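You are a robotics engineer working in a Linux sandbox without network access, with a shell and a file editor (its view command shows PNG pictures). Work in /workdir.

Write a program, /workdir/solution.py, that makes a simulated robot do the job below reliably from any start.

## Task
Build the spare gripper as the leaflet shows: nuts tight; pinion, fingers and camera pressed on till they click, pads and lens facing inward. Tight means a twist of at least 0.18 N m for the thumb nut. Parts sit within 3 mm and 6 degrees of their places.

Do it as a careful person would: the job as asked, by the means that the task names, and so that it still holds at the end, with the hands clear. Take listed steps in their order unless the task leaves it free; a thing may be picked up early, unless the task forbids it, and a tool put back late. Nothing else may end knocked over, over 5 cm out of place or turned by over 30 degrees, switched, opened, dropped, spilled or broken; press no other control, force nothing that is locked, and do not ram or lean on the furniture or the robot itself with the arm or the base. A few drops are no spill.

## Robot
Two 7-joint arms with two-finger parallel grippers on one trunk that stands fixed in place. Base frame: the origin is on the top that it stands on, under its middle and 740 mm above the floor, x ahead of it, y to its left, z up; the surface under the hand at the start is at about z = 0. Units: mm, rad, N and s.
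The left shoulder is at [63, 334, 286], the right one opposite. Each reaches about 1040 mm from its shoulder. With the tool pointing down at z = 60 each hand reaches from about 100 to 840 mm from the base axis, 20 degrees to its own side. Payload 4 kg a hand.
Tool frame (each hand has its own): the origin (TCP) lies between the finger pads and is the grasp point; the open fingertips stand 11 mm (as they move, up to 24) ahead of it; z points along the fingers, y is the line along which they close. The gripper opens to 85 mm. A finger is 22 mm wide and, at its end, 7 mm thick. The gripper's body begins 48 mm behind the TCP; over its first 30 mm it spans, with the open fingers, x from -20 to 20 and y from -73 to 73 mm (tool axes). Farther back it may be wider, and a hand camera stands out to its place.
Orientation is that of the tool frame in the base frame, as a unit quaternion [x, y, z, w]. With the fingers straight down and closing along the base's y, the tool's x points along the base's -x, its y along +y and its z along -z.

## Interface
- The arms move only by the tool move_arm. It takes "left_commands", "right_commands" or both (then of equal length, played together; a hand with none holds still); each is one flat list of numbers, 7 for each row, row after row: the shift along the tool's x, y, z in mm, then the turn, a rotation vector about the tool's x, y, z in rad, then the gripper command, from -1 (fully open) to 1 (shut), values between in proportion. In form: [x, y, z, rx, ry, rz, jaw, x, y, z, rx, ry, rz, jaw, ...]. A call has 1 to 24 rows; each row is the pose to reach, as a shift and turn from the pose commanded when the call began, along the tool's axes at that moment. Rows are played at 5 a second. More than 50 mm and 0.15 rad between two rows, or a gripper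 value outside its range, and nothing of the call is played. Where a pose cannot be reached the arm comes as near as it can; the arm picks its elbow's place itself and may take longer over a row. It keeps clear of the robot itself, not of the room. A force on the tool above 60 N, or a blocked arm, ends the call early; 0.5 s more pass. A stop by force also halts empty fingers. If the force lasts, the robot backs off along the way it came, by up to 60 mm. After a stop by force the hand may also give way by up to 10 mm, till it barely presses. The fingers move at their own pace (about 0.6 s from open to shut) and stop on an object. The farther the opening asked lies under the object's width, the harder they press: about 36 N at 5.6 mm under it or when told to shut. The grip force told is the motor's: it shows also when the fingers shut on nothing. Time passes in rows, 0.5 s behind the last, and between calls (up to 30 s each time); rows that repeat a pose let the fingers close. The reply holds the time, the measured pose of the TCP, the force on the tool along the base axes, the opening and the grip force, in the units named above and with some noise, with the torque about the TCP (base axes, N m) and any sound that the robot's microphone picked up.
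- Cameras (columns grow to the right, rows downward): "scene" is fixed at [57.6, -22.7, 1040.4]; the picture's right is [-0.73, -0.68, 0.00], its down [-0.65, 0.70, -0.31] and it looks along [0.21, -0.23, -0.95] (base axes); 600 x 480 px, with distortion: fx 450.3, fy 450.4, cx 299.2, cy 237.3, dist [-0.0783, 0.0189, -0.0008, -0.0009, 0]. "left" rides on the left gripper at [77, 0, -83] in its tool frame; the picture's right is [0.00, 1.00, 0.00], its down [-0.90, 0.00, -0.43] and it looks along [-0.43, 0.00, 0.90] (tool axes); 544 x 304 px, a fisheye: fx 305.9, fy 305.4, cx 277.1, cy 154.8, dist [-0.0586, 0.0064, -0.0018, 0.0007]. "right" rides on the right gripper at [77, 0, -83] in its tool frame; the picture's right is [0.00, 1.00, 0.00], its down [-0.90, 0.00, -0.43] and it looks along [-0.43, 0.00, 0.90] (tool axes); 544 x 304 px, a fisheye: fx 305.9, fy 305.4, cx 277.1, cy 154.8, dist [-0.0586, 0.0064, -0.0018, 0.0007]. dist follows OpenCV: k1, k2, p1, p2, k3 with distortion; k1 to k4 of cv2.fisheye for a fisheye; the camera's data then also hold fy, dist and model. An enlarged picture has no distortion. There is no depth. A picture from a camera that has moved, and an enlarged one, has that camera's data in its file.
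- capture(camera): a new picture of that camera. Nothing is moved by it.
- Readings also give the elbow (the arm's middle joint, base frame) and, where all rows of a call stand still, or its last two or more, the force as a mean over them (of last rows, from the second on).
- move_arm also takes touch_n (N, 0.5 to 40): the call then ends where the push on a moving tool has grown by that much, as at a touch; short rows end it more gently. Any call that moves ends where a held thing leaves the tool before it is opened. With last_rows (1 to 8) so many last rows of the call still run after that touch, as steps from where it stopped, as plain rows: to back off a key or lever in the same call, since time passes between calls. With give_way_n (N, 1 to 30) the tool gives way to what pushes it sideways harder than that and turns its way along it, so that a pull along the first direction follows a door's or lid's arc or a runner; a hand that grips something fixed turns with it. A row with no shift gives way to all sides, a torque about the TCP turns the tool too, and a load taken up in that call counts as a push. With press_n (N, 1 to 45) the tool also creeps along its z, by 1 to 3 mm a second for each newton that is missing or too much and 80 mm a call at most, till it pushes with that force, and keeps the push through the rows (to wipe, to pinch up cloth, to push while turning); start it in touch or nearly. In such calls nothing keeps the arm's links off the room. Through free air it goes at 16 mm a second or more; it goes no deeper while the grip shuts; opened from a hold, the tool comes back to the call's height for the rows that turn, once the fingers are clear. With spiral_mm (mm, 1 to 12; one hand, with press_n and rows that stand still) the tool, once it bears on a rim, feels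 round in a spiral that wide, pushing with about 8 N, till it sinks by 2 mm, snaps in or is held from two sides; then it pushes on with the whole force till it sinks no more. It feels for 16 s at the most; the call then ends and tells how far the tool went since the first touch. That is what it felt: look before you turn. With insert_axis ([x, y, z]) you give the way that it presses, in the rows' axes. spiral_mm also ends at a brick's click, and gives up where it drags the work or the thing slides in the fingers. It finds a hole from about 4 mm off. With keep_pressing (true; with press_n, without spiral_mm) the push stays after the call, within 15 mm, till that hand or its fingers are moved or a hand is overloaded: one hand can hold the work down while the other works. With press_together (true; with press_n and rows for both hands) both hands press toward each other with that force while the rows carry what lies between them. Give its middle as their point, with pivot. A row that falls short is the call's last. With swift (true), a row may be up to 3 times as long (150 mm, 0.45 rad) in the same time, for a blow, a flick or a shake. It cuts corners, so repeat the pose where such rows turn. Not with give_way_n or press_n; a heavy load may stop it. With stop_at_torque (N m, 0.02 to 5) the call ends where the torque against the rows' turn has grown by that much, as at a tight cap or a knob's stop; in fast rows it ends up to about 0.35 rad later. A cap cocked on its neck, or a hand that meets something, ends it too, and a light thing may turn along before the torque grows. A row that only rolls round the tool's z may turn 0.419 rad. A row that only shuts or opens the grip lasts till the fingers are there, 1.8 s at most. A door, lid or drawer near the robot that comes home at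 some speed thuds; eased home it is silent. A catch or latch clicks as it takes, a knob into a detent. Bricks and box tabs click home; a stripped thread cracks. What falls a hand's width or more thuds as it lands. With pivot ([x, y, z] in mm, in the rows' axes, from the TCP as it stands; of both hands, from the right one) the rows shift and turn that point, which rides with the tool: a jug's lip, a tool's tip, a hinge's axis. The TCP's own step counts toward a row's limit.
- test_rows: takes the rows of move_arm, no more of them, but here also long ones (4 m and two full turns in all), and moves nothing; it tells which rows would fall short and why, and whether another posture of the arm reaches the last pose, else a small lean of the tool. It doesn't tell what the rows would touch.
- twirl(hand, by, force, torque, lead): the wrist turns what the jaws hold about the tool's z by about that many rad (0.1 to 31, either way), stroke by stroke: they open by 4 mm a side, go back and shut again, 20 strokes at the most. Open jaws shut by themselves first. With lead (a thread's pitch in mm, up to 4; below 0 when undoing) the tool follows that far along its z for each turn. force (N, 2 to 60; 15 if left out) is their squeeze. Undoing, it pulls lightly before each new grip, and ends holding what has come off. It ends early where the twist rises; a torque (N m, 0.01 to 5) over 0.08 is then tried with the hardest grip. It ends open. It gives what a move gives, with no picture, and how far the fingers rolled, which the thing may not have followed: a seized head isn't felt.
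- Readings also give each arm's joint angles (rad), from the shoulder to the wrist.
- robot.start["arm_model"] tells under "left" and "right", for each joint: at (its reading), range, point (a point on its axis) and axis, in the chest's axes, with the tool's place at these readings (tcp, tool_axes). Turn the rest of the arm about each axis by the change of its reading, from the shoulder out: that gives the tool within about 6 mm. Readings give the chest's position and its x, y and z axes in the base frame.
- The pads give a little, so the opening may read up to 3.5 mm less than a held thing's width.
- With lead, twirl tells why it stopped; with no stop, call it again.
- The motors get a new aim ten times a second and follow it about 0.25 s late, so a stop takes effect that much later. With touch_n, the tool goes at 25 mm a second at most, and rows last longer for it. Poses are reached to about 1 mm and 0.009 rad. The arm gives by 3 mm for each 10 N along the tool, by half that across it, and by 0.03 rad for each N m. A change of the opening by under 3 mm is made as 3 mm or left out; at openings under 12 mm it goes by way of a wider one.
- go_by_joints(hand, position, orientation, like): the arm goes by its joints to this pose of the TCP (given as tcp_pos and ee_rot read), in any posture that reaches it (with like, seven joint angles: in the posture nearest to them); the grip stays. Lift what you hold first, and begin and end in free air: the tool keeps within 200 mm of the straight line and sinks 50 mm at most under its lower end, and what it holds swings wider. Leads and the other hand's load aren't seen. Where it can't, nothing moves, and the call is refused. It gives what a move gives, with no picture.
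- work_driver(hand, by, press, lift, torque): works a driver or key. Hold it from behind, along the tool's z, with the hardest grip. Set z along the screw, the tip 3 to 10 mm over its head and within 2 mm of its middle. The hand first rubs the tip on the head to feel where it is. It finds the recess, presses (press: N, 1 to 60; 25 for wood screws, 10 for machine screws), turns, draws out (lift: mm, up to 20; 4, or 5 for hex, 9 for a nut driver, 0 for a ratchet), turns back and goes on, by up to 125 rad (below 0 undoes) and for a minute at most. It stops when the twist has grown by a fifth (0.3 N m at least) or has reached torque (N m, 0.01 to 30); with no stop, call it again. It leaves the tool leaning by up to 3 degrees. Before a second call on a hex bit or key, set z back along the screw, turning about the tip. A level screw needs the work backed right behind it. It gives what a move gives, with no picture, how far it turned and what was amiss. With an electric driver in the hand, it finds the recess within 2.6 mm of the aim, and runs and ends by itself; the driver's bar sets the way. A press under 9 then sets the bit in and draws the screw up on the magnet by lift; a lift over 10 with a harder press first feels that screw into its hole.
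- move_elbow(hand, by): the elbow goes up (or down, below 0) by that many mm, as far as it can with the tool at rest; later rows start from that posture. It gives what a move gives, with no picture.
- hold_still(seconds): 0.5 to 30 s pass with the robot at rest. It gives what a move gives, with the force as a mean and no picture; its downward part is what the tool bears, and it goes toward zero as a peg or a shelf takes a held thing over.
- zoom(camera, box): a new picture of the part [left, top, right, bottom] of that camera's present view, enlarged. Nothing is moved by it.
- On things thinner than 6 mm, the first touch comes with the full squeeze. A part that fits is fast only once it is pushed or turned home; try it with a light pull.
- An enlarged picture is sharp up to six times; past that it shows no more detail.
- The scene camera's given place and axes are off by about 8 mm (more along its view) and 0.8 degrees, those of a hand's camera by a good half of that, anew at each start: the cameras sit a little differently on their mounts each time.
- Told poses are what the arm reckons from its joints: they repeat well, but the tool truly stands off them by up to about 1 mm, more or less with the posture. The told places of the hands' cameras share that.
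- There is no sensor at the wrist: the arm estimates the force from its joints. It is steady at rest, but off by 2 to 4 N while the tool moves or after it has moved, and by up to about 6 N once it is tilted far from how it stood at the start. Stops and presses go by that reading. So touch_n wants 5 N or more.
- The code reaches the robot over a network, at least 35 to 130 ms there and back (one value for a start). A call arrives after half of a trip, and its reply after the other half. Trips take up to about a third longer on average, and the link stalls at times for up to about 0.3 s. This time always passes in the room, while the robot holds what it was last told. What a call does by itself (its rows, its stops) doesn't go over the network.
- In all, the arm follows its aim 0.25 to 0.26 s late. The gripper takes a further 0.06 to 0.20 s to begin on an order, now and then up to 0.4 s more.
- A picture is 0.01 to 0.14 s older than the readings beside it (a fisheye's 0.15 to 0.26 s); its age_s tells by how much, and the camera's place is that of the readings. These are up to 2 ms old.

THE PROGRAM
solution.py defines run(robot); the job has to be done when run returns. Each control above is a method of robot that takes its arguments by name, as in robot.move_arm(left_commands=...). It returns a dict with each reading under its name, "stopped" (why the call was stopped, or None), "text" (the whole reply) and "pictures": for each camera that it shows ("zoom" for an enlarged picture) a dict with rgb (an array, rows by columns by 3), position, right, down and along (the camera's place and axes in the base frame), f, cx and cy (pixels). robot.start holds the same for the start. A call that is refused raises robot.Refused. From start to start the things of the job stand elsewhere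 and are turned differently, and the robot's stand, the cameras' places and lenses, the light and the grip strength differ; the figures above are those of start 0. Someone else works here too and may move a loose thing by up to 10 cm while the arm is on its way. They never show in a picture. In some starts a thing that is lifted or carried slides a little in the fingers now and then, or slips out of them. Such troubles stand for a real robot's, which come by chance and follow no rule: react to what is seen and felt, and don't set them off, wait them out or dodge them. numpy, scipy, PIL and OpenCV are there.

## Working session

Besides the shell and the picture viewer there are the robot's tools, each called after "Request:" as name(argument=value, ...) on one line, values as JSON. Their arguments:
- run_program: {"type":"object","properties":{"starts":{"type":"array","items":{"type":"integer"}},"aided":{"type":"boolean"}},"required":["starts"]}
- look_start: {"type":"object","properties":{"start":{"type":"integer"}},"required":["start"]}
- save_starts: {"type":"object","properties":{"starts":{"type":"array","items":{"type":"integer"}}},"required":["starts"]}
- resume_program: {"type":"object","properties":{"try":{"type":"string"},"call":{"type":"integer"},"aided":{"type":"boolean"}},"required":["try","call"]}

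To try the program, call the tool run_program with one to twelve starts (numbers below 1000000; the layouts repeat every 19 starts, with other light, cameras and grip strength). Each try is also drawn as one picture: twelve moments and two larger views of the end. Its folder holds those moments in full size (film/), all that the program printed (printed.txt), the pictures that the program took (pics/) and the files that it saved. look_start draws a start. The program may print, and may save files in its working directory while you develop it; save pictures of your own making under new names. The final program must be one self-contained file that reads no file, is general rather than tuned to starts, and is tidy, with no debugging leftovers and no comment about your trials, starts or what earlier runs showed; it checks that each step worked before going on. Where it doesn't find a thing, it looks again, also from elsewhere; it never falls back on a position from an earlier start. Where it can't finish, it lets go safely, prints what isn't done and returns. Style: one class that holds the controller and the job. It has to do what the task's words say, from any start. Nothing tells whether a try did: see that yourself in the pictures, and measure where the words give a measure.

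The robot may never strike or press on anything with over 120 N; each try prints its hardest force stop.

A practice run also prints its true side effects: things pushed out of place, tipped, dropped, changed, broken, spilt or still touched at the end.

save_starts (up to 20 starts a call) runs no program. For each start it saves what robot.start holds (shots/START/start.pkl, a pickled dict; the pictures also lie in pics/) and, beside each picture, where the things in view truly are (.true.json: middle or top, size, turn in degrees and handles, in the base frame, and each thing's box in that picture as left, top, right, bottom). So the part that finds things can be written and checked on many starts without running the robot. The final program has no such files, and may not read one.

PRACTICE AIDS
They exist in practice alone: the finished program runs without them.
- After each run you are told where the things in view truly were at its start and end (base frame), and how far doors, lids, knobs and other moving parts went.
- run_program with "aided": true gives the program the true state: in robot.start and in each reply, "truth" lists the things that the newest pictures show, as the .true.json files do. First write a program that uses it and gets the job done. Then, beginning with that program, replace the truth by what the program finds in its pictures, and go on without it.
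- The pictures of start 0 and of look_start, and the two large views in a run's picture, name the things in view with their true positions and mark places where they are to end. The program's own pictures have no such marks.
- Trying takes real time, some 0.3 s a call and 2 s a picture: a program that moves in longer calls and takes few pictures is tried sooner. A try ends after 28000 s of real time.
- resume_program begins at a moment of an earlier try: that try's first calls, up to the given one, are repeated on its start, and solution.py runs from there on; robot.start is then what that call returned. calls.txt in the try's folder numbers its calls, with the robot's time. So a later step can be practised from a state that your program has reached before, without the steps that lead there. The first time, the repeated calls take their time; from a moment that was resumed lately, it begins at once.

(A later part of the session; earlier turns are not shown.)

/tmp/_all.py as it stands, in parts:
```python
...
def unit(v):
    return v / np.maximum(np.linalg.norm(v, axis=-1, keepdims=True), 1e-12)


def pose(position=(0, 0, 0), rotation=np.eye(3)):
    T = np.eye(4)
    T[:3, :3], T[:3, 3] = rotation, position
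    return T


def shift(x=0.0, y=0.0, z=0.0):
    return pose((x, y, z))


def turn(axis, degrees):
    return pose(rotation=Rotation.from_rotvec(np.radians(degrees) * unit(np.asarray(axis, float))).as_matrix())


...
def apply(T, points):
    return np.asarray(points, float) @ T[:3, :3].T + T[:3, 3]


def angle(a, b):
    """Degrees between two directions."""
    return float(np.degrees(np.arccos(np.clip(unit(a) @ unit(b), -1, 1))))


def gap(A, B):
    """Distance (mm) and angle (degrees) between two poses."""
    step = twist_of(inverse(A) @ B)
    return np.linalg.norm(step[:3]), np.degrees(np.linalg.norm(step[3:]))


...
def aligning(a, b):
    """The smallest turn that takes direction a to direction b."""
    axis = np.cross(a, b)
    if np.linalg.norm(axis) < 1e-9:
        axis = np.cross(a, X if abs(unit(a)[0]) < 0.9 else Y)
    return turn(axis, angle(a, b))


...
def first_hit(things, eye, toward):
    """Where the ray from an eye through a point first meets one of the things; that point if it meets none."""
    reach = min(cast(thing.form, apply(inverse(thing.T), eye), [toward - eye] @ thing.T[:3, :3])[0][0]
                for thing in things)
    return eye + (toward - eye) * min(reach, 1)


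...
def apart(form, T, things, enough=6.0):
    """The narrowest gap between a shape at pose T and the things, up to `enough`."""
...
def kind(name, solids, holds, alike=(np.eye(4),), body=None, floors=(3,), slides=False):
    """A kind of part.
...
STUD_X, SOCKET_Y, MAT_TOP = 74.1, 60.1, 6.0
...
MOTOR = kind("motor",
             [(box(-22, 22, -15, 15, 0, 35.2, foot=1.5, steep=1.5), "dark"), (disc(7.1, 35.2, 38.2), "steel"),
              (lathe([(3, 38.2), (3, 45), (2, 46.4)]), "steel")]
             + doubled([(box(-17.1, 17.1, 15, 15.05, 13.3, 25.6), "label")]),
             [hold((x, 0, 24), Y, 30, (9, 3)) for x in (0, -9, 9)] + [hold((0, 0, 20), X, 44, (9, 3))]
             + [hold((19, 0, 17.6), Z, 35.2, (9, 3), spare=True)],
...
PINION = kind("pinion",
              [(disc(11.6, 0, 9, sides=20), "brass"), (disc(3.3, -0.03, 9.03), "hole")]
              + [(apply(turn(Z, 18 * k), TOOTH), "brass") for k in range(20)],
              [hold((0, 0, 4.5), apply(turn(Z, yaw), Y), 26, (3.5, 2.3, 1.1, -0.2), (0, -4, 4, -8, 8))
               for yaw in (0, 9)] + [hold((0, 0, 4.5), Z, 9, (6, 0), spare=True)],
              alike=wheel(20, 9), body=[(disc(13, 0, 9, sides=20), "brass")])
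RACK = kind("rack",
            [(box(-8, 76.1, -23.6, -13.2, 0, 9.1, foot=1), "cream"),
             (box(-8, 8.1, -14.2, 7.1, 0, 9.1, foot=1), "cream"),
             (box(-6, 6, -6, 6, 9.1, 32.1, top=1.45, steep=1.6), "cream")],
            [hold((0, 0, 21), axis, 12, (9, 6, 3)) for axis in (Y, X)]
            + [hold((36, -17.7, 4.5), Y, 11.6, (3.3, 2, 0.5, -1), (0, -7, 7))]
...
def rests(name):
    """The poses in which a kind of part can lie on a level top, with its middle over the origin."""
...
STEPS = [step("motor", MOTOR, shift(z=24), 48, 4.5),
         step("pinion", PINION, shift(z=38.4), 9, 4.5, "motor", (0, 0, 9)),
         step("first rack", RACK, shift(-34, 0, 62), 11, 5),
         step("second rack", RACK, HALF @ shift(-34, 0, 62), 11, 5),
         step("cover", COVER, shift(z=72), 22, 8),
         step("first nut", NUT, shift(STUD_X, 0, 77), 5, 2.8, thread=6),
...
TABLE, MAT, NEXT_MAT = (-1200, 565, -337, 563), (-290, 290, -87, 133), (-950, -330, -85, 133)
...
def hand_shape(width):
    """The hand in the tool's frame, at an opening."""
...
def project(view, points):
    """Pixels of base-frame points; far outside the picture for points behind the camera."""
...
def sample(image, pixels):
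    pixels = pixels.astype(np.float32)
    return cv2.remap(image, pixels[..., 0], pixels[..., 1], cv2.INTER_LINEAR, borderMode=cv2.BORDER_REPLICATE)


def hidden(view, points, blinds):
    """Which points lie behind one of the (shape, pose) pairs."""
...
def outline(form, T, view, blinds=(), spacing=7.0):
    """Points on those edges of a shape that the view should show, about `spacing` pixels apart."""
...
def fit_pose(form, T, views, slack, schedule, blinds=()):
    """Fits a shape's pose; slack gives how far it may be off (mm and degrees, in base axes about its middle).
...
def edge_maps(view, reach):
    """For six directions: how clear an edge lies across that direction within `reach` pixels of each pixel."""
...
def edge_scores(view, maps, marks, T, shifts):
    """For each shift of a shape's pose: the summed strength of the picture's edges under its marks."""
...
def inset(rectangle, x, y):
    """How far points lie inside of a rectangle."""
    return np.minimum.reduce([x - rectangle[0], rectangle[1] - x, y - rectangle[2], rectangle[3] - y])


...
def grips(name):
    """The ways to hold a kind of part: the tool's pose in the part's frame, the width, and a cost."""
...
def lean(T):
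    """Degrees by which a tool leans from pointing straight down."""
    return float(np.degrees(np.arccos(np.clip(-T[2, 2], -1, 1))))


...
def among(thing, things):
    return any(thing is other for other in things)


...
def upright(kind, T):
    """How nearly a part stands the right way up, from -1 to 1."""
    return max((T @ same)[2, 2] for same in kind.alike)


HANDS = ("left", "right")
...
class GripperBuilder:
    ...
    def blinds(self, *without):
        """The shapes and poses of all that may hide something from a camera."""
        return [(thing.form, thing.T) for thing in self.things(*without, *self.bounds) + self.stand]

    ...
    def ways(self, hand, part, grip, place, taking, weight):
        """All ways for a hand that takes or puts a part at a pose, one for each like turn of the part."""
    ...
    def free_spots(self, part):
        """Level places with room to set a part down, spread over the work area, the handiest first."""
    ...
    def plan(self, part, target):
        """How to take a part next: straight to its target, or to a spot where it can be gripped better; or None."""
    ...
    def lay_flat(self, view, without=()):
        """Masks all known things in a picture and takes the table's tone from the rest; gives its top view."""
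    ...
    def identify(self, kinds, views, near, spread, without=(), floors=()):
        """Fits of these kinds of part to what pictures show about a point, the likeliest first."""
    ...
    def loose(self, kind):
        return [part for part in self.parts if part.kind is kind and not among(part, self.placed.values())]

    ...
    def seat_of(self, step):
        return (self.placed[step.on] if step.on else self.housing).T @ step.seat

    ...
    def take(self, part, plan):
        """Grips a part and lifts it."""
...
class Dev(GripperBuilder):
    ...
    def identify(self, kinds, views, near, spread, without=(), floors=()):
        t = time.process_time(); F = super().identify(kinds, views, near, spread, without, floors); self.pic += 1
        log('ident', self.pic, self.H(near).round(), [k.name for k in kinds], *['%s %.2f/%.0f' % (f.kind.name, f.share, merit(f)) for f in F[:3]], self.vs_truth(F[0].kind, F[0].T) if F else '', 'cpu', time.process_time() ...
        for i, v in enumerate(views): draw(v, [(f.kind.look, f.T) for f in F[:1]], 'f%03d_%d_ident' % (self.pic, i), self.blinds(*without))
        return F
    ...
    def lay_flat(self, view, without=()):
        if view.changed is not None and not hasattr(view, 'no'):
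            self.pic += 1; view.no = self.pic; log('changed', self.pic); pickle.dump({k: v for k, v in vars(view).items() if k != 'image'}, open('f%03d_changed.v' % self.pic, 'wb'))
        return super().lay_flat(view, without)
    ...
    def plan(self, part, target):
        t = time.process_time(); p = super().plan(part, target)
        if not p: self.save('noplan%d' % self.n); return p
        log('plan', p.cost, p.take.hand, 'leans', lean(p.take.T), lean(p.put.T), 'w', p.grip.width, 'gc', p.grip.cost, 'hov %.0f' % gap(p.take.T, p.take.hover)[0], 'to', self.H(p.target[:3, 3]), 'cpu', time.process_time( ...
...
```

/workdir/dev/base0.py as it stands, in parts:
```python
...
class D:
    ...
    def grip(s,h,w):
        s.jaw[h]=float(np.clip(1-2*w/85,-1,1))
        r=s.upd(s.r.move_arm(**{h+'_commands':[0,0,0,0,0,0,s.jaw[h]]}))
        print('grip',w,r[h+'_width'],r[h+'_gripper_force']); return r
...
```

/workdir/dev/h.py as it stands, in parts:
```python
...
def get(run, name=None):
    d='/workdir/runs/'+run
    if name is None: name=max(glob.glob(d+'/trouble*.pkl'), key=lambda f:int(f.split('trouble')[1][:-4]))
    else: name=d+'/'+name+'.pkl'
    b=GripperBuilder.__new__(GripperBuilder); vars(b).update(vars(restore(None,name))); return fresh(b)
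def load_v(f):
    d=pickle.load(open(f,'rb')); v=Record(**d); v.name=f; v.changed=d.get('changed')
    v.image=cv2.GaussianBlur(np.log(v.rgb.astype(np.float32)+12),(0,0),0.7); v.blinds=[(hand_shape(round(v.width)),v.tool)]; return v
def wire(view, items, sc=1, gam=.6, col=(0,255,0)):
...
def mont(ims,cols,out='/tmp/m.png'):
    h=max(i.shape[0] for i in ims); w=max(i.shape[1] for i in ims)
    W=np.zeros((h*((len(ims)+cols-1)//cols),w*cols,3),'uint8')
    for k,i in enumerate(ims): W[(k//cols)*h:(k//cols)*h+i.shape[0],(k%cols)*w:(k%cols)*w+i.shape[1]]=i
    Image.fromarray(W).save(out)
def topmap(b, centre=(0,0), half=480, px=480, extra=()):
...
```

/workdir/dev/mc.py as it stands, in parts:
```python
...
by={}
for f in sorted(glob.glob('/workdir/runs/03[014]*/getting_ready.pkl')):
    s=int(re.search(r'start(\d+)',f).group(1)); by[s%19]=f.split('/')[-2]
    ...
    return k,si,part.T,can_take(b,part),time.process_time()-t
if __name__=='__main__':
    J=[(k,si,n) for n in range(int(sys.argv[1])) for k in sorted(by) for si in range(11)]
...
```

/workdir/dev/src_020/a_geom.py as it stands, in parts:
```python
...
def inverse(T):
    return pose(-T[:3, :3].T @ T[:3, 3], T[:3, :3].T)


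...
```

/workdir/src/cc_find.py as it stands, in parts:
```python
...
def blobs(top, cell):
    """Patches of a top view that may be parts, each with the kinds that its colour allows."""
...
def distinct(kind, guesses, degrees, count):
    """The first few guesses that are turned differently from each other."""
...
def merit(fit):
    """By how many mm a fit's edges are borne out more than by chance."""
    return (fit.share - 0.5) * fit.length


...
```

View /tmp/m.png

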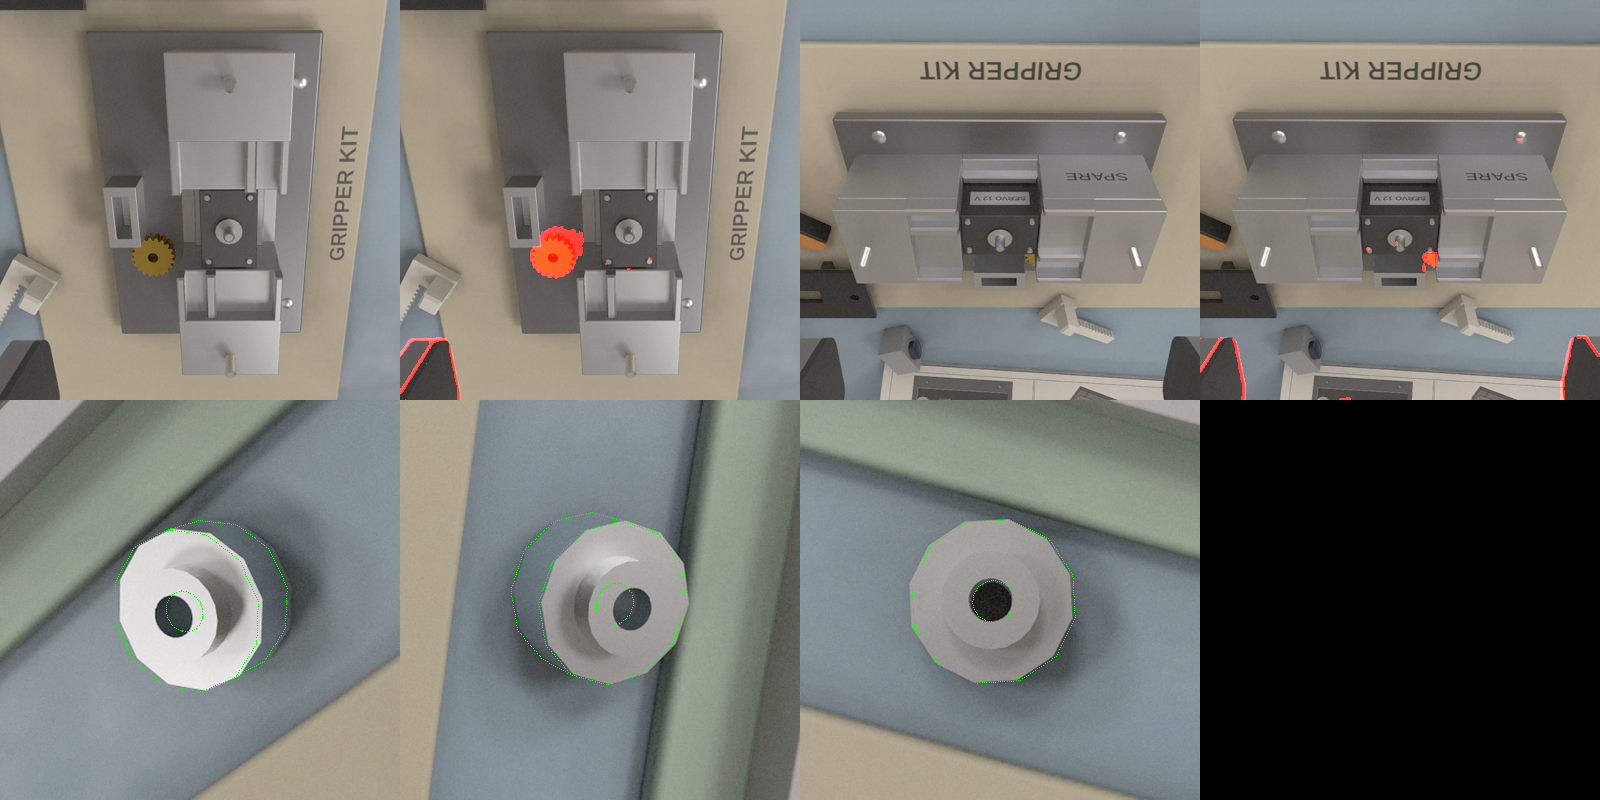

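```bash
cd /workdir; export OMP_NUM_THREADS=1 OPENBLAS_NUM_THREADS=1; grep -E "LOCATED|SHOVE|TROUBLE|^plan" runs/043_start142/log.txt | sed -n '/second rack: the right/,$p' | head -56 | cut -c1-150 | grep -v "^SHOVE " ; sed -n '/#328 /,/#338 /p' runs/043_start142/log.txt | cut -c1-220
```

```text
TROUBLE second rack: the right arm did not come to its posture (stopped: stopped (right hand): the held thing left the tool; the commanded pose is now
LOCATED rack [-171.03  123.3    11.94] tilt 90 TRUE [ 1.6  0.3 -0.6] tilt 90
plan 7.95 right leans 8.42 13.38 w 9.10 gc 5.50 hov 100 to [-178.11 -245.36    9.14] cpu 31.83
LOCATED rack [-139.72 -240.33    8.52] tilt 90 TRUE [ 0.5  0.7 -1.4] tilt 90
plan 2.92 left leans 18.42 18.19 w 12 gc 0.80 hov 100 to [-178.11 -245.36    9.14] cpu 29.60
LOCATED rack [-140.41 -239.25    7.9 ] tilt 90 TRUE [ 0.2  0.4 -0.8] tilt 90
SHOVED True [-100.88 -169.85    7.91]
LOCATED rack [-121.58 -173.05    8.1 ] tilt 90 TRUE [ 0.1  0.9 -0.9] tilt 90
SHOVED True [-102.1  -177.93    8.08]
LOCATED rack [-107.68 -175.32    8.46] tilt 90 TRUE [-0.2  0.3 -1.3] tilt 90
SHOVED True [-126.95 -179.98    8.48]
TROUBLE second rack: the rack cannot be gripped the right way
LOCATED rack [-107.84 -176.89    8.19] tilt 90 TRUE [ 0.1  0.3 -1. ] tilt 90
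SHOVED True [-128.1  -176.98    8.2 ]
LOCATED rack [-123.9  -176.09    8.48] tilt 90 TRUE [-0.1  0.4 -1.3] tilt 90
SHOVED True [-104.28 -181.58    8.47]
LOCATED rack [-112.38 -177.44    8.41] tilt 90 TRUE [-0.3  0.5 -1.3] tilt 90
SHOVED True [ -93.12 -172.66    8.4 ]
LOCATED rack [-105.54 -175.81    8.16] tilt 90 TRUE [-0.3  0.2 -1. ] tilt 90
SHOVED True [-124.53 -181.49    8.17]
LOCATED rack [-105.43 -177.62    7.96] tilt 90 TRUE [-0.1  0.5 -0.8] tilt 90
SHOVED True [-124.17 -183.15    7.97]
TROUBLE second rack: the rack cannot be gripped the right way
LOCATED rack [-106.03 -181.79    8.3 ] tilt 90 TRUE [ 0.2  0.1 -1.2] tilt 90
SHOVED True [ -85.93 -181.75    8.28]
LOCATED rack [ -93.59 -181.58    8.47] tilt 90 TRUE [ 0.3  0.7 -1.3] tilt 90
SHOVED True [-110.84 -171.37    8.49]
LOCATED rack [ -98.49 -178.85    7.87] tilt 90 TRUE [-0.2  0.3 -0.7] tilt 90
SHOVED True [-118.2  -179.19    7.88]
LOCATED rack [ -98.74 -180.72    8.18] tilt 90 TRUE [ 0.3  0.5 -1. ] tilt 90
SHOVED True [-117.88 -175.18    8.2 ]
LOCATED rack [-113.7  -175.52    8.05] tilt 90 TRUE [ 0.2  0.2 -0.9] tilt 90
SHOVED True [-130.64 -185.7     8.06]
TROUBLE second rack: the rack cannot be gripped the right way
LOCATED rack [-115.99 -180.68    8.15] tilt 90 TRUE [ 0.5  0.2 -1. ] tilt 90
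SHOVED True [ -46.55 -140.9     8.12]
LOCATED rack [ -77.77 -132.4     7.89] tilt 91 TRUE [ 0.3  0.1 -0.7] tilt 90
SHOVED True [-102.7  -175.6     7.88]
LOCATED rack [ -98.64 -171.32   17.16] tilt 0 TRUE [ 0.6 -0.1 -1. ] tilt 0
plan 1.83 left leans 0.21 0.06 w 12 gc 0.55 hov 75 to [34. -0. 62.] cpu 1.00
LOCATED cover [190.06 100.31  20.84] tilt 0 TRUE [ 0.3 -0.1  0.5] tilt 0
  #328 678.70 go_by l  [-96.08 129.67 274.53] lean 32 F [-1.3, 1.6, -1.4] M [-0.08, -0.39, -0.24] w 20.00 g 0.00 [ 1.42  0.27  0.02  1.82  0.46  1.42 -0.56] 
  #329 681.10 go_by l  [-171.29 -269.2    87.24] lean 0 F [-1.2, 0.9, 1.0] M [-0.03, -0.1, -0.08] w 20.00 g 0.10 [ 1.69  0.76 -0.31  1.54  0.28  0.89  0.  ] 
  #330 682.30 move_ l  [-171.29 -269.05   87.04] lean 0 F [-1.3, 0.6, 0.8] M [0.02, -0.1, -0.07] w 0.00 g 24.50  
  #331 682.30 test_ l  [-171.29 -269.05   87.04] lean 0 F [-1.3, 0.6, 0.8] M [0.02, -0.1, -0.07] w 0.00 g 24.50  every row is in reach
  #332 683.20 move_ l  [-171.22 -268.98   87.14] lean 0 F [-1.3, 0.7, 0.9] M [0.0, -0.1, -0.07] w 0.00 g 24.10  
  #333 686.20 move_ l {'touch_n': 10} [-171.33 -268.6    31.94] lean 0 F [-0.2, -1.0, -1.4] M [0.13, 0.01, -0.04] w 0.00 g 23.70  
  #334 691.60 move_ l {'touch_n': 10} [-135.81 -206.81   31.85] lean 0 F [-0.2, 1.1, -2.3] M [-0.22, -0.16, -0.16] w 0.00 g 24.10  
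  #335 692.80 move_ l {'touch_n': 10} [-131.7  -199.32   31.75] lean 0 F [-1.9, 0.9, -1.7] M [-0.15, -0.2, -0.02] w 0.00 g 23.50  
  #336 695.90 move_ l  [-171.36 -268.42   87.74] lean 0 F [-1.4, 0.7, -0.7] M [-0.29, -0.17, -0.17] w 0.00 g 24.10  
  #337 697.30 move_ l  [-171.22 -268.28   87.44] lean 0 F [-1.4, 0.9, -0.6] M [-0.3, -0.14, -0.13] w 85.20 g 0.20  
SHOVED True [-100.88 -169.85    7.91]
  #338 700.20 go_by l  [-107.07 -173.74  149.15] lean 0 F [-1.5, 0.3, 0.9] M [-0.07, -0.27, -0.11] w 85.20 g 0.00 [ 1.64  0.55 -0.02  1.66  0.01  0.94 -0.62] 
```

```bash
cd /workdir; export OMP_NUM_THREADS=1 OPENBLAS_NUM_THREADS=1; ls runs/043_start142/noplan* | head -4; cat > /tmp/t21.py <<'E'
exec(open('/workdir/dev/h.py').read())
print=builtins.print
f=sorted(glob.glob('/workdir/runs/043_start142/noplan*'))[0]
b=get('043_start142',os.path.basename(f)[:-4])
p=[q for q in b.loose(RACK)][0]; Hi=inverse(b.housing.T)
print((Hi@p.T).round(2), p.regrips, len(b.failed))
for r in rests('rack'): print(r[2].round(2), upright(RACK,r))
G=grips('rack'); print(len(G))
spots=b.free_spots(p); print(apply(Hi,spots).round())
r0=rests('rack')[0]
for g in G:
    l0=lean(p.T@g.T); l1=lean(r0@g.T)
    if max(l0,l1)<70:
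        w=[len(b.ways(h,p,g,p.T,True,.02)) for h in HANDS]
        fl=[round(apart(hand_shape(round(o)),p.T@g.T,b.floors,9),1) for o in (g.width,g.width+12)]
        pl=shift(*spots[0])@r0
        fl2=[round(apart(hand_shape(round(o)),pl@g.T,b.floors,9),1) for o in (g.width,g.width+7)]
        print(g.width,'%.1f'%g.cost,'%.0f %.0f'%(l0,l1),w,fl,fl2)
v=load_v(sorted(glob.glob('/workdir/runs/043_start142/f0*_0_rack.v'))[-1]); print(v.name)
mont([topmap(b),wire(v,[(RACK.look,v.fit)],sc=480/v.size[0])],2)
E
python /tmp/t21.py
```

```text
runs/043_start142/noplan324.pkl
runs/043_start142/noplan343.pkl
runs/043_start142/noplan358.pkl
runs/043_start142/noplan379.pkl
[[   0.92   -0.28    0.28 -178.51]
 [  -0.27    0.08    0.96 -244.7 ]
 [  -0.29   -0.96   -0.      9.91]
 [   0.      0.      0.      1.  ]] 2 1
[0. 0. 1. 0.] 1.0
[ 0.   1.   0.  23.6] 2.220446049250313e-16
[1. 0. 0. 8.] 2.220446049250313e-16
[-0.29 -0.96 -0.    9.12] -2.220446049250313e-16
[ 0.    0.77 -0.64 23.98] -0.6378760399502656
2108
[[-140. -240.    0.]
 [ 380.  -40.    0.]
 [ 380. -160.    0.]
 [-140.  200.    0.]
 [-260. -220.   -0.]
 [ 260. -140.    0.]]
12 0.3 69 23 [0, 0] [np.float64(-30.3), np.float64(-30.3)] [9, 9]
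12 0.3 69 23 [0, 0] [np.float64(-10.6), np.float64(-10.6)] [9, 9]
12 0.6 69 23 [0, 0] [np.float64(-30.6), np.float64(-30.6)] [9, 9]
12 0.6 69 23 [0, 0] [np.float64(-9.5), np.float64(-9.5)] [9, 9]
12 0.6 62 30 [0, 0] [np.float64(-29.5), np.float64(-29.5)] [9, 9]
12 0.6 62 30 [0, 0] [np.float64(-4.8), np.float64(-6.4)] [9, 9]
12 0.6 55 38 [0, 0] [np.float64(-12.7), np.float64(-12.7)] [9, 9]
12 0.6 55 38 [0, 0] [np.float64(-4.6), np.float64(-6.2)] [9, 9]
12 0.6 48 45 [0, 0] [np.float64(-4.2), np.float64(-5.8)] [9, 9]
12 0.6 48 45 [0, 0] [np.float64(-4.2), np.float64(-5.8)] [9, 9]
12 0.6 41 53 [0, 0] [np.float64(-3.7), np.float64(-5.2)] [9, 9]
12 0.6 41 53 [0, 0] [np.float64(-3.7), np.float64(-5.2)] [np.float64(6.2), np.float64(6.2)]
12 0.6 34 60 [0, 0] [np.float64(-3.0), np.float64(-4.5)] [9, 9]
12 0.6 34 60 [0, 0] [np.float64(-3.0), np.float64(-4.5)] [np.float64(-0.9), np.float64(-0.9)]
12 0.6 28 68 [0, 0] [np.float64(-2.2), np.float64(-3.7)] [np.float64(5.3), np.float64(5.3)]
12 0.6 28 68 [0, 0] [np.float64(-2.2), np.float64(-3.7)] [np.float64(-6.4), np.float64(-6.4)]
12 0.8 69 23 [0, 0] [np.float64(-30.9), np.float64(-30.9)] [9, 9]
12 0.8 69 23 [0, 0] [np.float64(-8.4), np.float64(-8.4)] [9, 9]
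12 0.8 62 30 [0, 0] [np.float64(-28.1), np.float64(-28.1)] [9, 9]
12 0.8 62 30 [0, 0] [np.float64(-3.3), np.float64(-4.9)] [9, 9]
12 0.8 55 38 [0, 0] [np.float64(-11.0), np.float64(-11.0)] [9, 9]
12 0.8 55 38 [0, 0] [np.float64(-2.9), np.float64(-4.4)] [9, 9]
12 0.8 48 45 [0, 0] [np.float64(-2.2), np.float64(-3.8)] [9, 9]
12 0.8 48 45 [0, 0] [np.float64(-2.2), np.float64(-3.8)] [9, 9]
12 0.8 41 53 [0, 0] [np.float64(-1.4), np.float64(-3.0)] [9, 9]
12 0.8 41 53 [0, 0] [np.float64(-1.4), np.float64(-3.0)] [np.float64(7.2), np.float64(7.2)]
12 0.8 34 60 [0, 0] [np.float64(-0.5), np.float64(-2.0)] [9, 9]
12 0.8 34 60 [0, 0] [np.float64(-0.5), np.float64(-2.0)] [np.float64(1.0), np.float64(1.0)]
12 0.8 28 68 [0, 0] [np.float64(0.5), np.float64(-1.0)] [np.float64(6.4), np.float64(6.4)]
12 0.8 28 68 [0, 0] [np.float64(0.5), np.float64(-1.0)] [np.float64(-4.9), np.float64(-4.9)]
16.1 5.1 69 23 [0, 0] [np.float64(-29.9), np.float64(-29.9)] [np.float64(-2.7), np.float64(-2.4)]
16.1 5.1 69 23 [0, 0] [np.float64(-12.0), np.float64(-12.0)] [np.float64(-2.7), np.float64(-2.4)]
16.1 5.1 62 30 [0, 0] [np.float64(-30.0), np.float64(-30.0)] [np.float64(-3.1), np.float64(-2.9)]
16.1 5.1 62 30 [0, 0] [np.float64(-7.7), np.float64(-9.1)] [np.float64(-3.1), np.float64(-2.9)]
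16.1 5.4 69 23 [0, 0] [np.float64(-29.9), np.float64(-29.9)] [np.float64(0.0), np.float64(0.3)]
16.1 5.4 69 23 [0, 0] [np.float64(-10.9), np.float64(-10.9)] [np.float64(0.0), np.float64(0.3)]
16.1 5.4 62 30 [0, 0] [np.float64(-29.6), np.float64(-29.6)] [np.float64(-0.5), np.float64(-0.3)]
16.1 5.4 62 30 [0, 0] [np.float64(-6.3), np.float64(-7.7)] [np.float64(-0.5), np.float64(-0.3)]
16.1 7.0 69 23 [0, 0] [np.float64(-29.6), np.float64(-29.6)] [np.float64(2.8), np.float64(3.1)]
16.1 7.0 69 23 [0, 0] [np.float64(-9.9), np.float64(-9.9)] [np.float64(2.8), np.float64(3.1)]
16.1 6.4 62 30 [0, 0] [np.float64(-29.0), np.float64(-29.0)] [np.float64(2.1), np.float64(2.3)]
16.1 6.4 62 30 [0, 0] [np.float64(-4.8), np.float64(-6.3)] [np.float64(2.1), np.float64(2.3)]
/workdir/runs/043_start142/f099_0_rack.v
```

View /tmp/m.png

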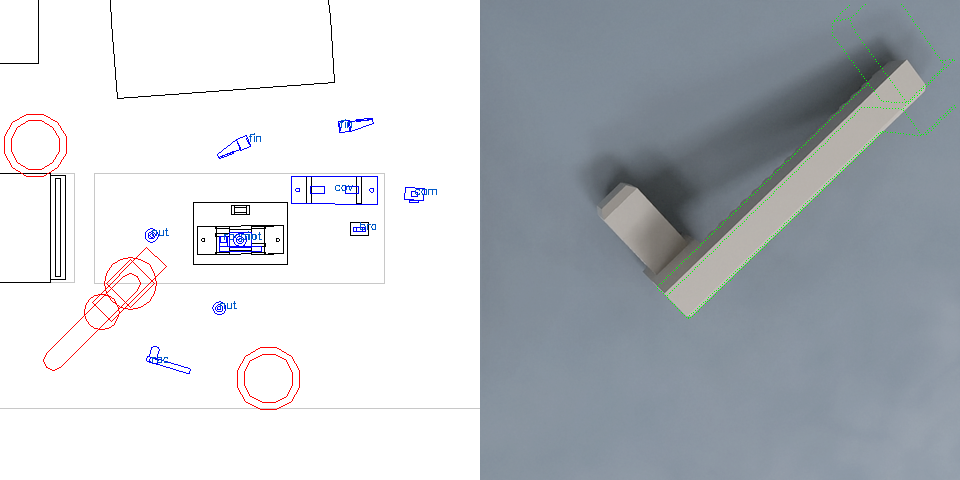

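```bash
cd /workdir; export OMP_NUM_THREADS=1 OPENBLAS_NUM_THREADS=1; cat > dev/chain.py <<'E'
exec(open('/workdir/dev/h.py').read())
from multiprocessing import Pool
print=builtins.print
RUNS=['043_start143','043_start147','043_start145']
def job(a):
    si,ri,k=a; st=STEPS[si]; rng=np.random.default_rng(100*si+10*ri+k)
    b=get(RUNS[k%3],STEPS[si-1].name.replace(' ','_') if si else 'getting_ready'); b.phantoms=[]; b.failed=[]; b.shunned=[]
    p=b.loose(st.kind)[0]; spots=b.free_spots(p); spot=spots[rng.integers(min(3,len(spots)))]
    dz=b.floors[0].T[2,3]-b.housing.T[2,3]-0.6
    p.T=shift(*spot+[0,0,dz])@turn(Z,rng.uniform(0,360))@rests(st.kind.name)[ri]; p.regrips=0
    out=[]; t=time.process_time(); seat=shift(z=st.thread)@b.seat_of(st)
    for n in range(5):
        pl=b.plan(p,seat)
        if not pl: out.append('NONE'); break
        out.append('w%.0f %.0f>%.0f'%(pl.grip.width,lean(pl.take.T),lean(pl.put.T)))
        if gap(pl.target,seat)[0]<15: out.append('ok'); break
        R=rests(st.kind.name); j=max(range(len(R)),key=lambda j:max((pl.target@s)[2,:3]@R[j][2,:3] for s in st.kind.alike)); out[-1]+=' r%d'%j
        T=pl.target.copy(); T=aligning(T[:3,:3]@R[j][2,:3],Z)@T if abs(T[2,:3]@R[j][2,:3])>.8 and T[2,:3]@R[j][2,:3]>0 else T; T[:2,3]=pl.target[:2,3]
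        m=apply(inverse(b.housing.T),apply(T,p.form.middle)); fl=b.floors[0].T[2,3]+(MAT_TOP if inset(MAT,m[0],m[1])>0 else 0)
        p.T=shift(z=fl-0.6-apply(T,p.form.corners)[:,2].min())@T; p.regrips+=1
    return '%s rest %d %s: %s  %.0fs'%(st.kind.name,ri,rests(st.kind.name)[ri][2,:3].round(2),' | '.join(out),time.process_time()-t)
if __name__=='__main__':
    names=sys.argv[2:]; N=int(sys.argv[1])
    C=[(si,ri,k) for si in (0,1,2,4,5,7,9,10) for ri in range(1,len(rests(STEPS[si].kind.name))) for k in range(N) if not names or STEPS[si].kind.name in names]
    with Pool(2) as p:
        for r in p.imap(job,C): print(r,flush=True)
E
timeout 570 python dev/chain.py 1
```

```text
motor rest 1 [ 0. -1.  0.]: w44 37>53 r0 | w30 0>0 | ok  24s
motor rest 2 [-1.  0.  0.]: w30 60>30 | ok  6s
motor rest 3 [-0.49  0.   -0.87]: w30 8>53 r2 | w30 60>30 | ok  57s
motor rest 4 [-0.  0. -1.]: w30 38>53 r2 | w30 60>30 | ok  31s
pinion rest 1 [-0.99  0.16 -0.  ]: w26 30>60 r0 | w26 0>0 | ok  52s
rack rest 1 [0. 1. 0.]: w12 52>37 | ok  3s
rack rest 2 [1. 0. 0.]: w12 30>60 | ok  16s
rack rest 3 [-0.29 -0.96 -0.  ]: w9 54>52 r2 | w12 30>60 | ok  15s
rack rest 4 [ 0.    0.77 -0.64]: w16 25>15 r1 | w12 60>30 | ok  67s
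cover rest 1 [0. 1. 0.]: NONE  0s
cover rest 2 [1. 0. 0.]: w56 53>38 | ok  2s
nut rest 1 [ 0.63 -0.13  0.77]: w25 40>0 | ok  1s
nut rest 2 [ 0.97  0.26 -0.  ]: w25 53>38 r0 | w25 0>0 | ok  7s
nut rest 3 [-0.  0. -1.]: w25 38>52 r2 | w25 60>30 | ok  7s
finger rest 1 [-1.    0.    0.02]: w22 59>30 | ok  1s
finger rest 2 [ 0.    1.   -0.05]: w22 3>3 r2 | w22 55>37 | ok  25s
finger rest 3 [ 0.   -1.   -0.05]: w22 25>25 r3 | w22 55>38 r0 | w18 0>0 | ok  54s
finger rest 4 [ 0.96  0.   -0.27]: w22 8>8 r4 | w22 60>45 | ok  15s
bracket rest 1 [1. 0. 0.]: w8 37>53 r0 | w24 0>0 | ok  5s
bracket rest 2 [0. 1. 0.]: w24 60>30 | ok  1s
bracket rest 3 [-0.  0. -1.]: w24 30>60 r2 | w24 60>30 | ok  29s
camera rest 1 [0.   0.87 0.49]: w38 30>30 | ok  1s
camera rest 2 [-1.  0.  0.]: w30 0>0 r2 | w30 45>52 r1 | w38 53>7 | ok  35s
camera rest 3 [1. 0. 0.]: w30 52>46 r1 | w38 30>30 | ok  8s
camera rest 4 [ 0. -1.  0.]: w38 37>53 r0 | w38 0>0 | ok  1s
camera rest 5 [ 0.  1. -0.]: w38 45>45 | ok  4s
camera rest 6 [-0.  0. -1.]: w38 0>0 r6 | w38 45>45 r5 | w38 60>30 | ok  25s
```

```bash
cd /workdir; export OMP_NUM_THREADS=1 OPENBLAS_NUM_THREADS=1; cp -r src dev/src_043; python - <<'E'
exec(open('dev/ed.py').read())
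s=open('src/cc_find.py').read().rstrip('\n')+'''


def tumbled(kind, view, near):
    """Poses of a part that may lie anyhow near a point, from the edges in the changed places of one picture."""
    form, scale = kind.form, view.f[0] / np.linalg.norm(near - view.T[:3, 3])
    maps = edge_maps(view, 1.8 * scale) * cv2.dilate(view.changed, np.ones((int(5 * scale),) * 2))
    shifts, guesses = np.mgrid[-15:16:2.5, -15:16:2.5].reshape(2, -1).T @ view.T[:3, :2].T, []
    for R in Rotation.random(5000 // len(kind.alike), 0).as_matrix():
        T = pose(near, R) @ shift(*-form.middle)
        marks = outline(kind.look, T, view, spacing=4 * scale)
        scores = edge_scores(view, maps, marks, T, shifts) - 0.5 * len(marks.points)
        guesses.append(Record(score=scores.max(), T=shift(*shifts[scores.argmax()]) @ T))
    guesses = distinct(kind, sorted(guesses, key=lambda guess: -guess.score), 12, 30)
    fits = [fit_pose(kind.look, guess.T, [view], [6, 6, 6, 15, 15, 15], (3.5, 2.5, 1.5, 0.8)) for guess in guesses]
    return distinct(kind, sorted(fits, key=merit, reverse=True), 12, 8)


def fit_depth(kind, T, eye, views, blinds):
    """Fits a part, as seen from an eye, at the distance at which it best covers what has changed in all pictures."""
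    ray, tries = unit(eye - apply(T, kind.form.middle)), []

    def unchanged(T):
        beads = apply(T, kind.form.beads)
        pixels = [project(view, beads[~hidden(view, beads, view.blinds + blinds)]) for view in views]
        changes = [sample(cv2.dilate(view.changed, np.ones((9, 9))), p[None])[0] for view, p in zip(views, pixels) if len(p)]
        return 1 - np.concatenate(changes + [[0] * 20]).mean()

    for distance in range(-12, 61, 4):
        P = shift(*distance * ray) @ T
        fit = fit_pose(kind.look, P, views, [3, 3, 3, 6, 6, 6], (2,), blinds)
        tries.append((merit(fit) - fit.length * unchanged(P), fit.T))
    fit = fit_pose(kind.look, max(tries, key=lambda pair: pair[0])[1], views, [4, 4, 4, 8, 8, 8], (2, 1.2, 0.7, 0.4), blinds)
    fit.odd = unchanged(fit.T)
    fit.share -= 0.7 * max(unchanged(fit.T) - 0.15, 0)
    return Record(**vars(fit), kind=kind)
'''
open('src/cc_find.py','w').write(s)
E
cat > /tmp/t22.py <<'E'
exec(open('/workdir/dev/h.py').read())
from multiprocessing import Pool
print=builtins.print
C=[('042_start0','search117',(31,32),MOTOR),('042_start2',None,(31,32),MOTOR),('043_start152','search114',(31,32),PINION),('042_start1',None,(25,26),MOTOR),('042_start1','search_last',(52,53),PINION),('042_start3',None,(28,29),MOTOR)]
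def job(a):
    run,name,ns,kind=a
    fs=sorted(glob.glob('/workdir/runs/%s/search*.pkl'%run),key=lambda f:int(f.split('search')[1][:-4]))
    if name is None: name=os.path.basename(fs[0])[:-4]
    if name=='search_last': name=os.path.basename(fs[-1])[:-4]
    b=get(run,name); b.phantoms=[]; views=[load_v('/workdir/runs/%s/f%03d_changed.v'%(run,n)) for n in ns]
    built=[b.housing,*b.placed.values()]; out=[run]; best=None; Hi=inverse(b.housing.T)
    for view in views:
        for patch in sorted(blobs(b.lay_flat(view), 2), key=lambda patch: -len(patch.points))[:4]:
            if among(kind,patch.kinds):
                t=time.process_time(); eye=view.T[:3,3]
                near=first_hit(built+b.floors,eye,patch.points.mean(0))
                s1=b.identify([kind],[view],near,30,floors=[near[2]]); s2=tumbled(kind,view,near+unit(eye-near)*kind.form.radius/2); t1=time.process_time()-t
                F=[fit_depth(kind,s.T,eye,views,b.blinds()) for s in s1+s2]
                for k,f in enumerate(F): f.k=k-len(s1); f.s=(s1+s2)[k].share
                F.sort(key=merit,reverse=True)
                out.append('  %s n%d %.0fs %.0fs: '%(apply(Hi,near).round(),len(patch.points),t1,time.process_time()-t)+' | '.join('#%d(%.2f) %.2f/%.0f odd %.2f %s %.0f'%(f.k,f.s,f.share,merit(f),f.odd,apply(Hi@f.T,kind.form.middle).round(),angle(f.T[:3,2],Z)) for f in F[:2]))
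                if best is None or merit(F[0])>merit(best): best=F[0]
    return '\n'.join(out),[wire(v,[(kind.look,best.T)] if best else [],sc=400/v.size[0]) for v in views]
if __name__=='__main__':
    with Pool(2) as p: R=p.map(job,C,1)
    for s,_ in R: print(s)
    mont(sum([r[1] for r in R],[]),4)
E
timeout 570 python /tmp/t22.py
```

```text
042_start0
042_start2
043_start152
042_start1
042_start1
042_start3
```

View /tmp/m.png

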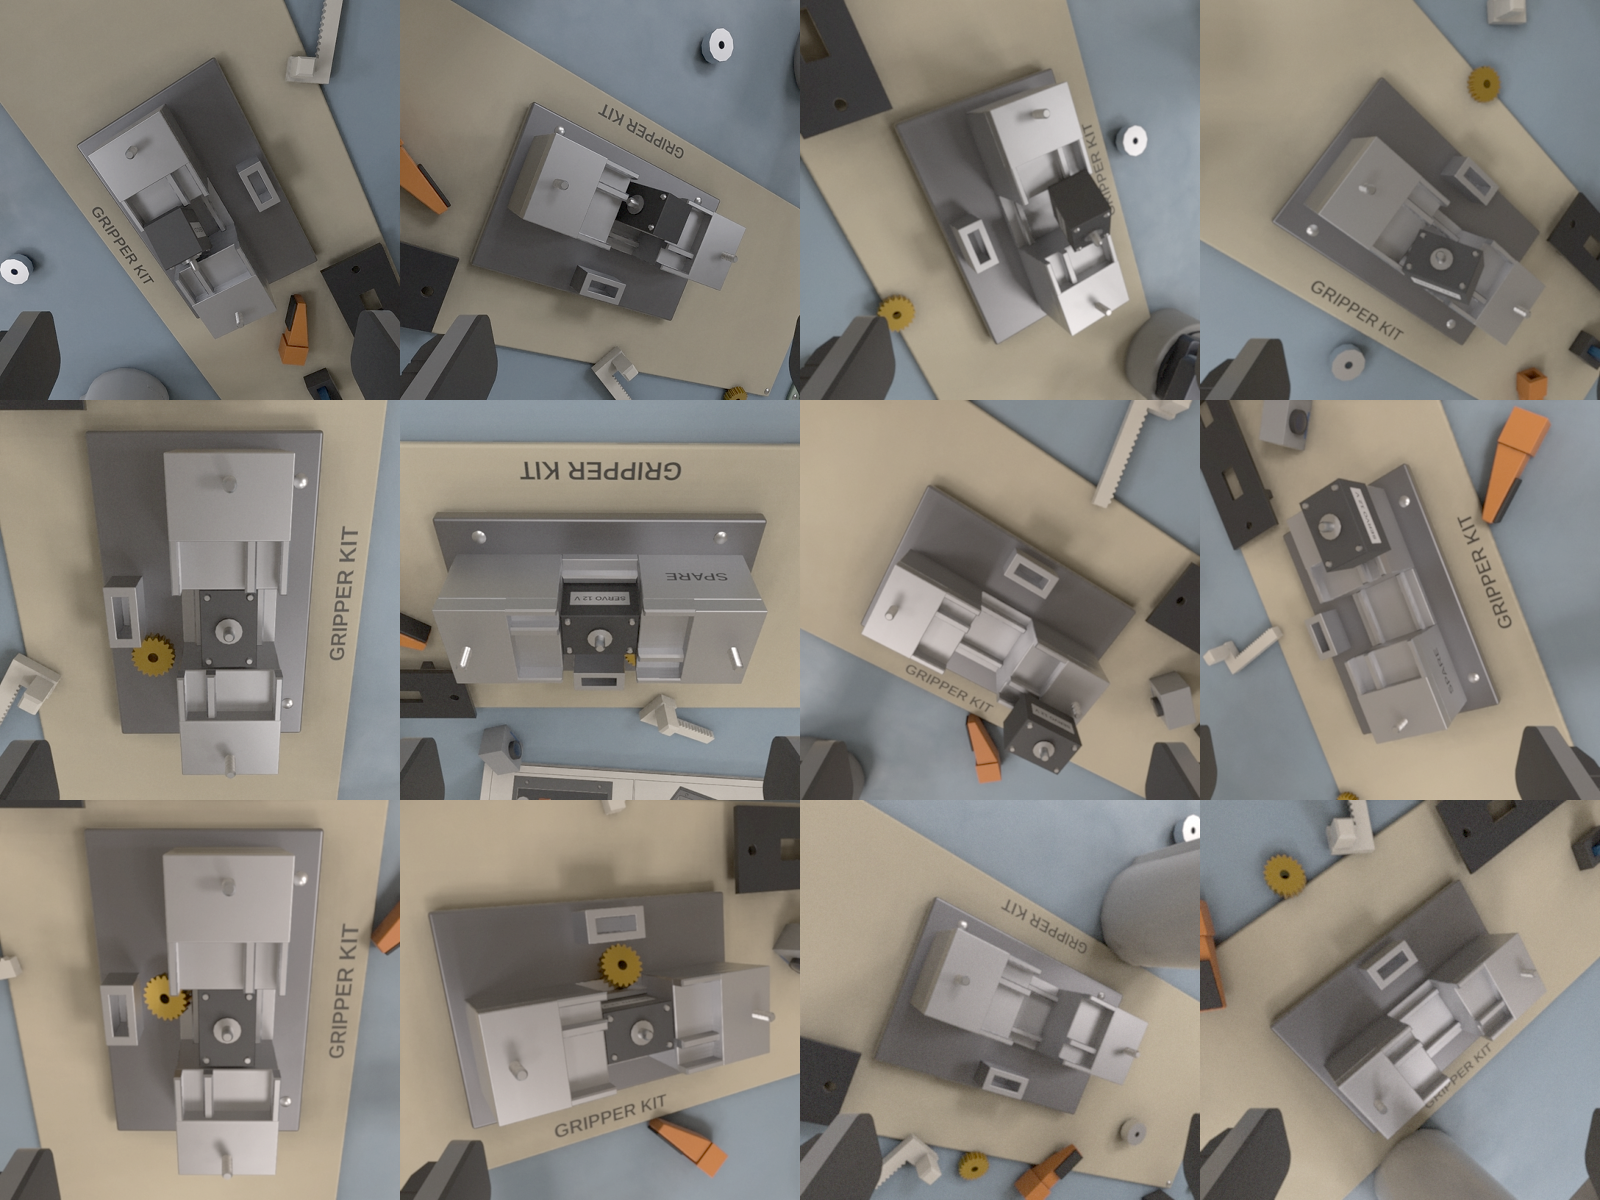

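```bash
cd /workdir; export OMP_NUM_THREADS=1 OPENBLAS_NUM_THREADS=1; sed -i 's/    run,name,ns,kind=a/    run,name,ns,kind=a; kind=KINDS[kind.name]/' /tmp/t22.py; timeout 570 python /tmp/t22.py
```

```text
042_start0
  [ 9. -1. 24.] n1367 9s 13s: #0(0.76) 0.88/203 odd 0.04 [ 2. -8. 63.] 68 | #5(0.61) 0.57/43 odd 0.14 [11.  8. 32.] 121
  [-23.  -4.  33.] n1051 9s 13s: #7(0.62) 0.74/112 odd 0.07 [-11.  -8.  65.] 104 | #2(0.66) 0.61/53 odd 0.10 [ 2. -9. 67.] 163
  [-4. 38. 18.] n79 9s 13s: #0(0.52) 0.50/2 odd 0.07 [ 2. 17. 29.] 88 | #3(0.51) 0.50/0 odd 0.19 [ 6. 20. 54.] 148
042_start2
  [-10. -16.  30.] n1619 9s 13s: #7(0.51) 0.71/141 odd 0.04 [  5. -10.  69.] 136 | #0(0.59) 0.53/15 odd 0.04 [  1. -11.  69.] 130
  [12. 44. 18.] n235 9s 13s: #-2(0.34) 0.36/-57 odd 0.07 [-1.  1. 31.] 17 | #-1(0.33) 0.34/-62 odd 0.14 [-0.  2. 26.] 176
  [23. -2. 30.] n1025 9s 13s: #0(0.58) 0.77/173 odd 0.03 [-2. -8. 77.] 45 | #3(0.52) 0.57/61 odd 0.03 [-2. -9. 77.] 45
  [ 2. 49. 18.] n125 9s 13s: #-2(0.41) 0.45/-36 odd 0.08 [-11.  -7.  75.] 7 | #1(0.52) 0.34/-63 odd 0.34 [ 3. 31. 21.] 164
043_start152
  [-35.  47.  18.] n151 2s 6s: #-2(0.87) 0.85/125 odd 0.13 [-31.  46.  25.] 2 | #3(0.61) 0.84/122 odd 0.13 [-31.  46.  25.] 0
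042_start1
  [ 61. -22.  72.] n1933 9s 14s: #0(0.89) 0.88/351 odd 0.03 [ 57. -24.  97.] 1 | #6(0.61) 0.88/349 odd 0.03 [ 57. -24.  97.] 1
  [60. -9. 72.] n1209 9s 14s: #-2(0.88) 0.88/351 odd 0.03 [ 57. -24.  97.] 1 | #2(0.69) 0.88/349 odd 0.03 [ 57. -24.  97.] 1
042_start1
  [ 1. 38. 18.] n119 2s 7s: #6(0.54) 0.80/182 odd 0.08 [ 6. 34. 27.] 160 | #0(0.68) 0.80/179 odd 0.08 [ 6. 34. 27.] 161
  [11. 33. 18.] n164 2s 6s: #-2(0.81) 0.80/181 odd 0.08 [ 6. 34. 27.] 19 | #0(0.82) 0.80/180 odd 0.08 [ 6. 34. 27.] 161
042_start3
  [-122.  130.    7.] n78 8s 12s: #5(0.49) 0.59/38 odd 0.15 [-99. 127.  14.] 112 | #0(0.52) 0.58/35 odd 0.17 [-108.  127.   16.] 171
  [-71. 168.   3.] n51 6s 10s: #0(0.73) 0.40/-12 odd 0.25 [-77. 172.  13.] 125 | #3(0.67) 0.41/-12 odd 0.16 [-75. 169.  13.] 140
  [-108.  117.    7.] n49 6s 9s: #3(0.84) 0.54/16 odd 0.13 [-111.  133.    9.] 161 | #7(0.78) 0.54/9 odd 0.09 [-104.  132.    2.] 171
```

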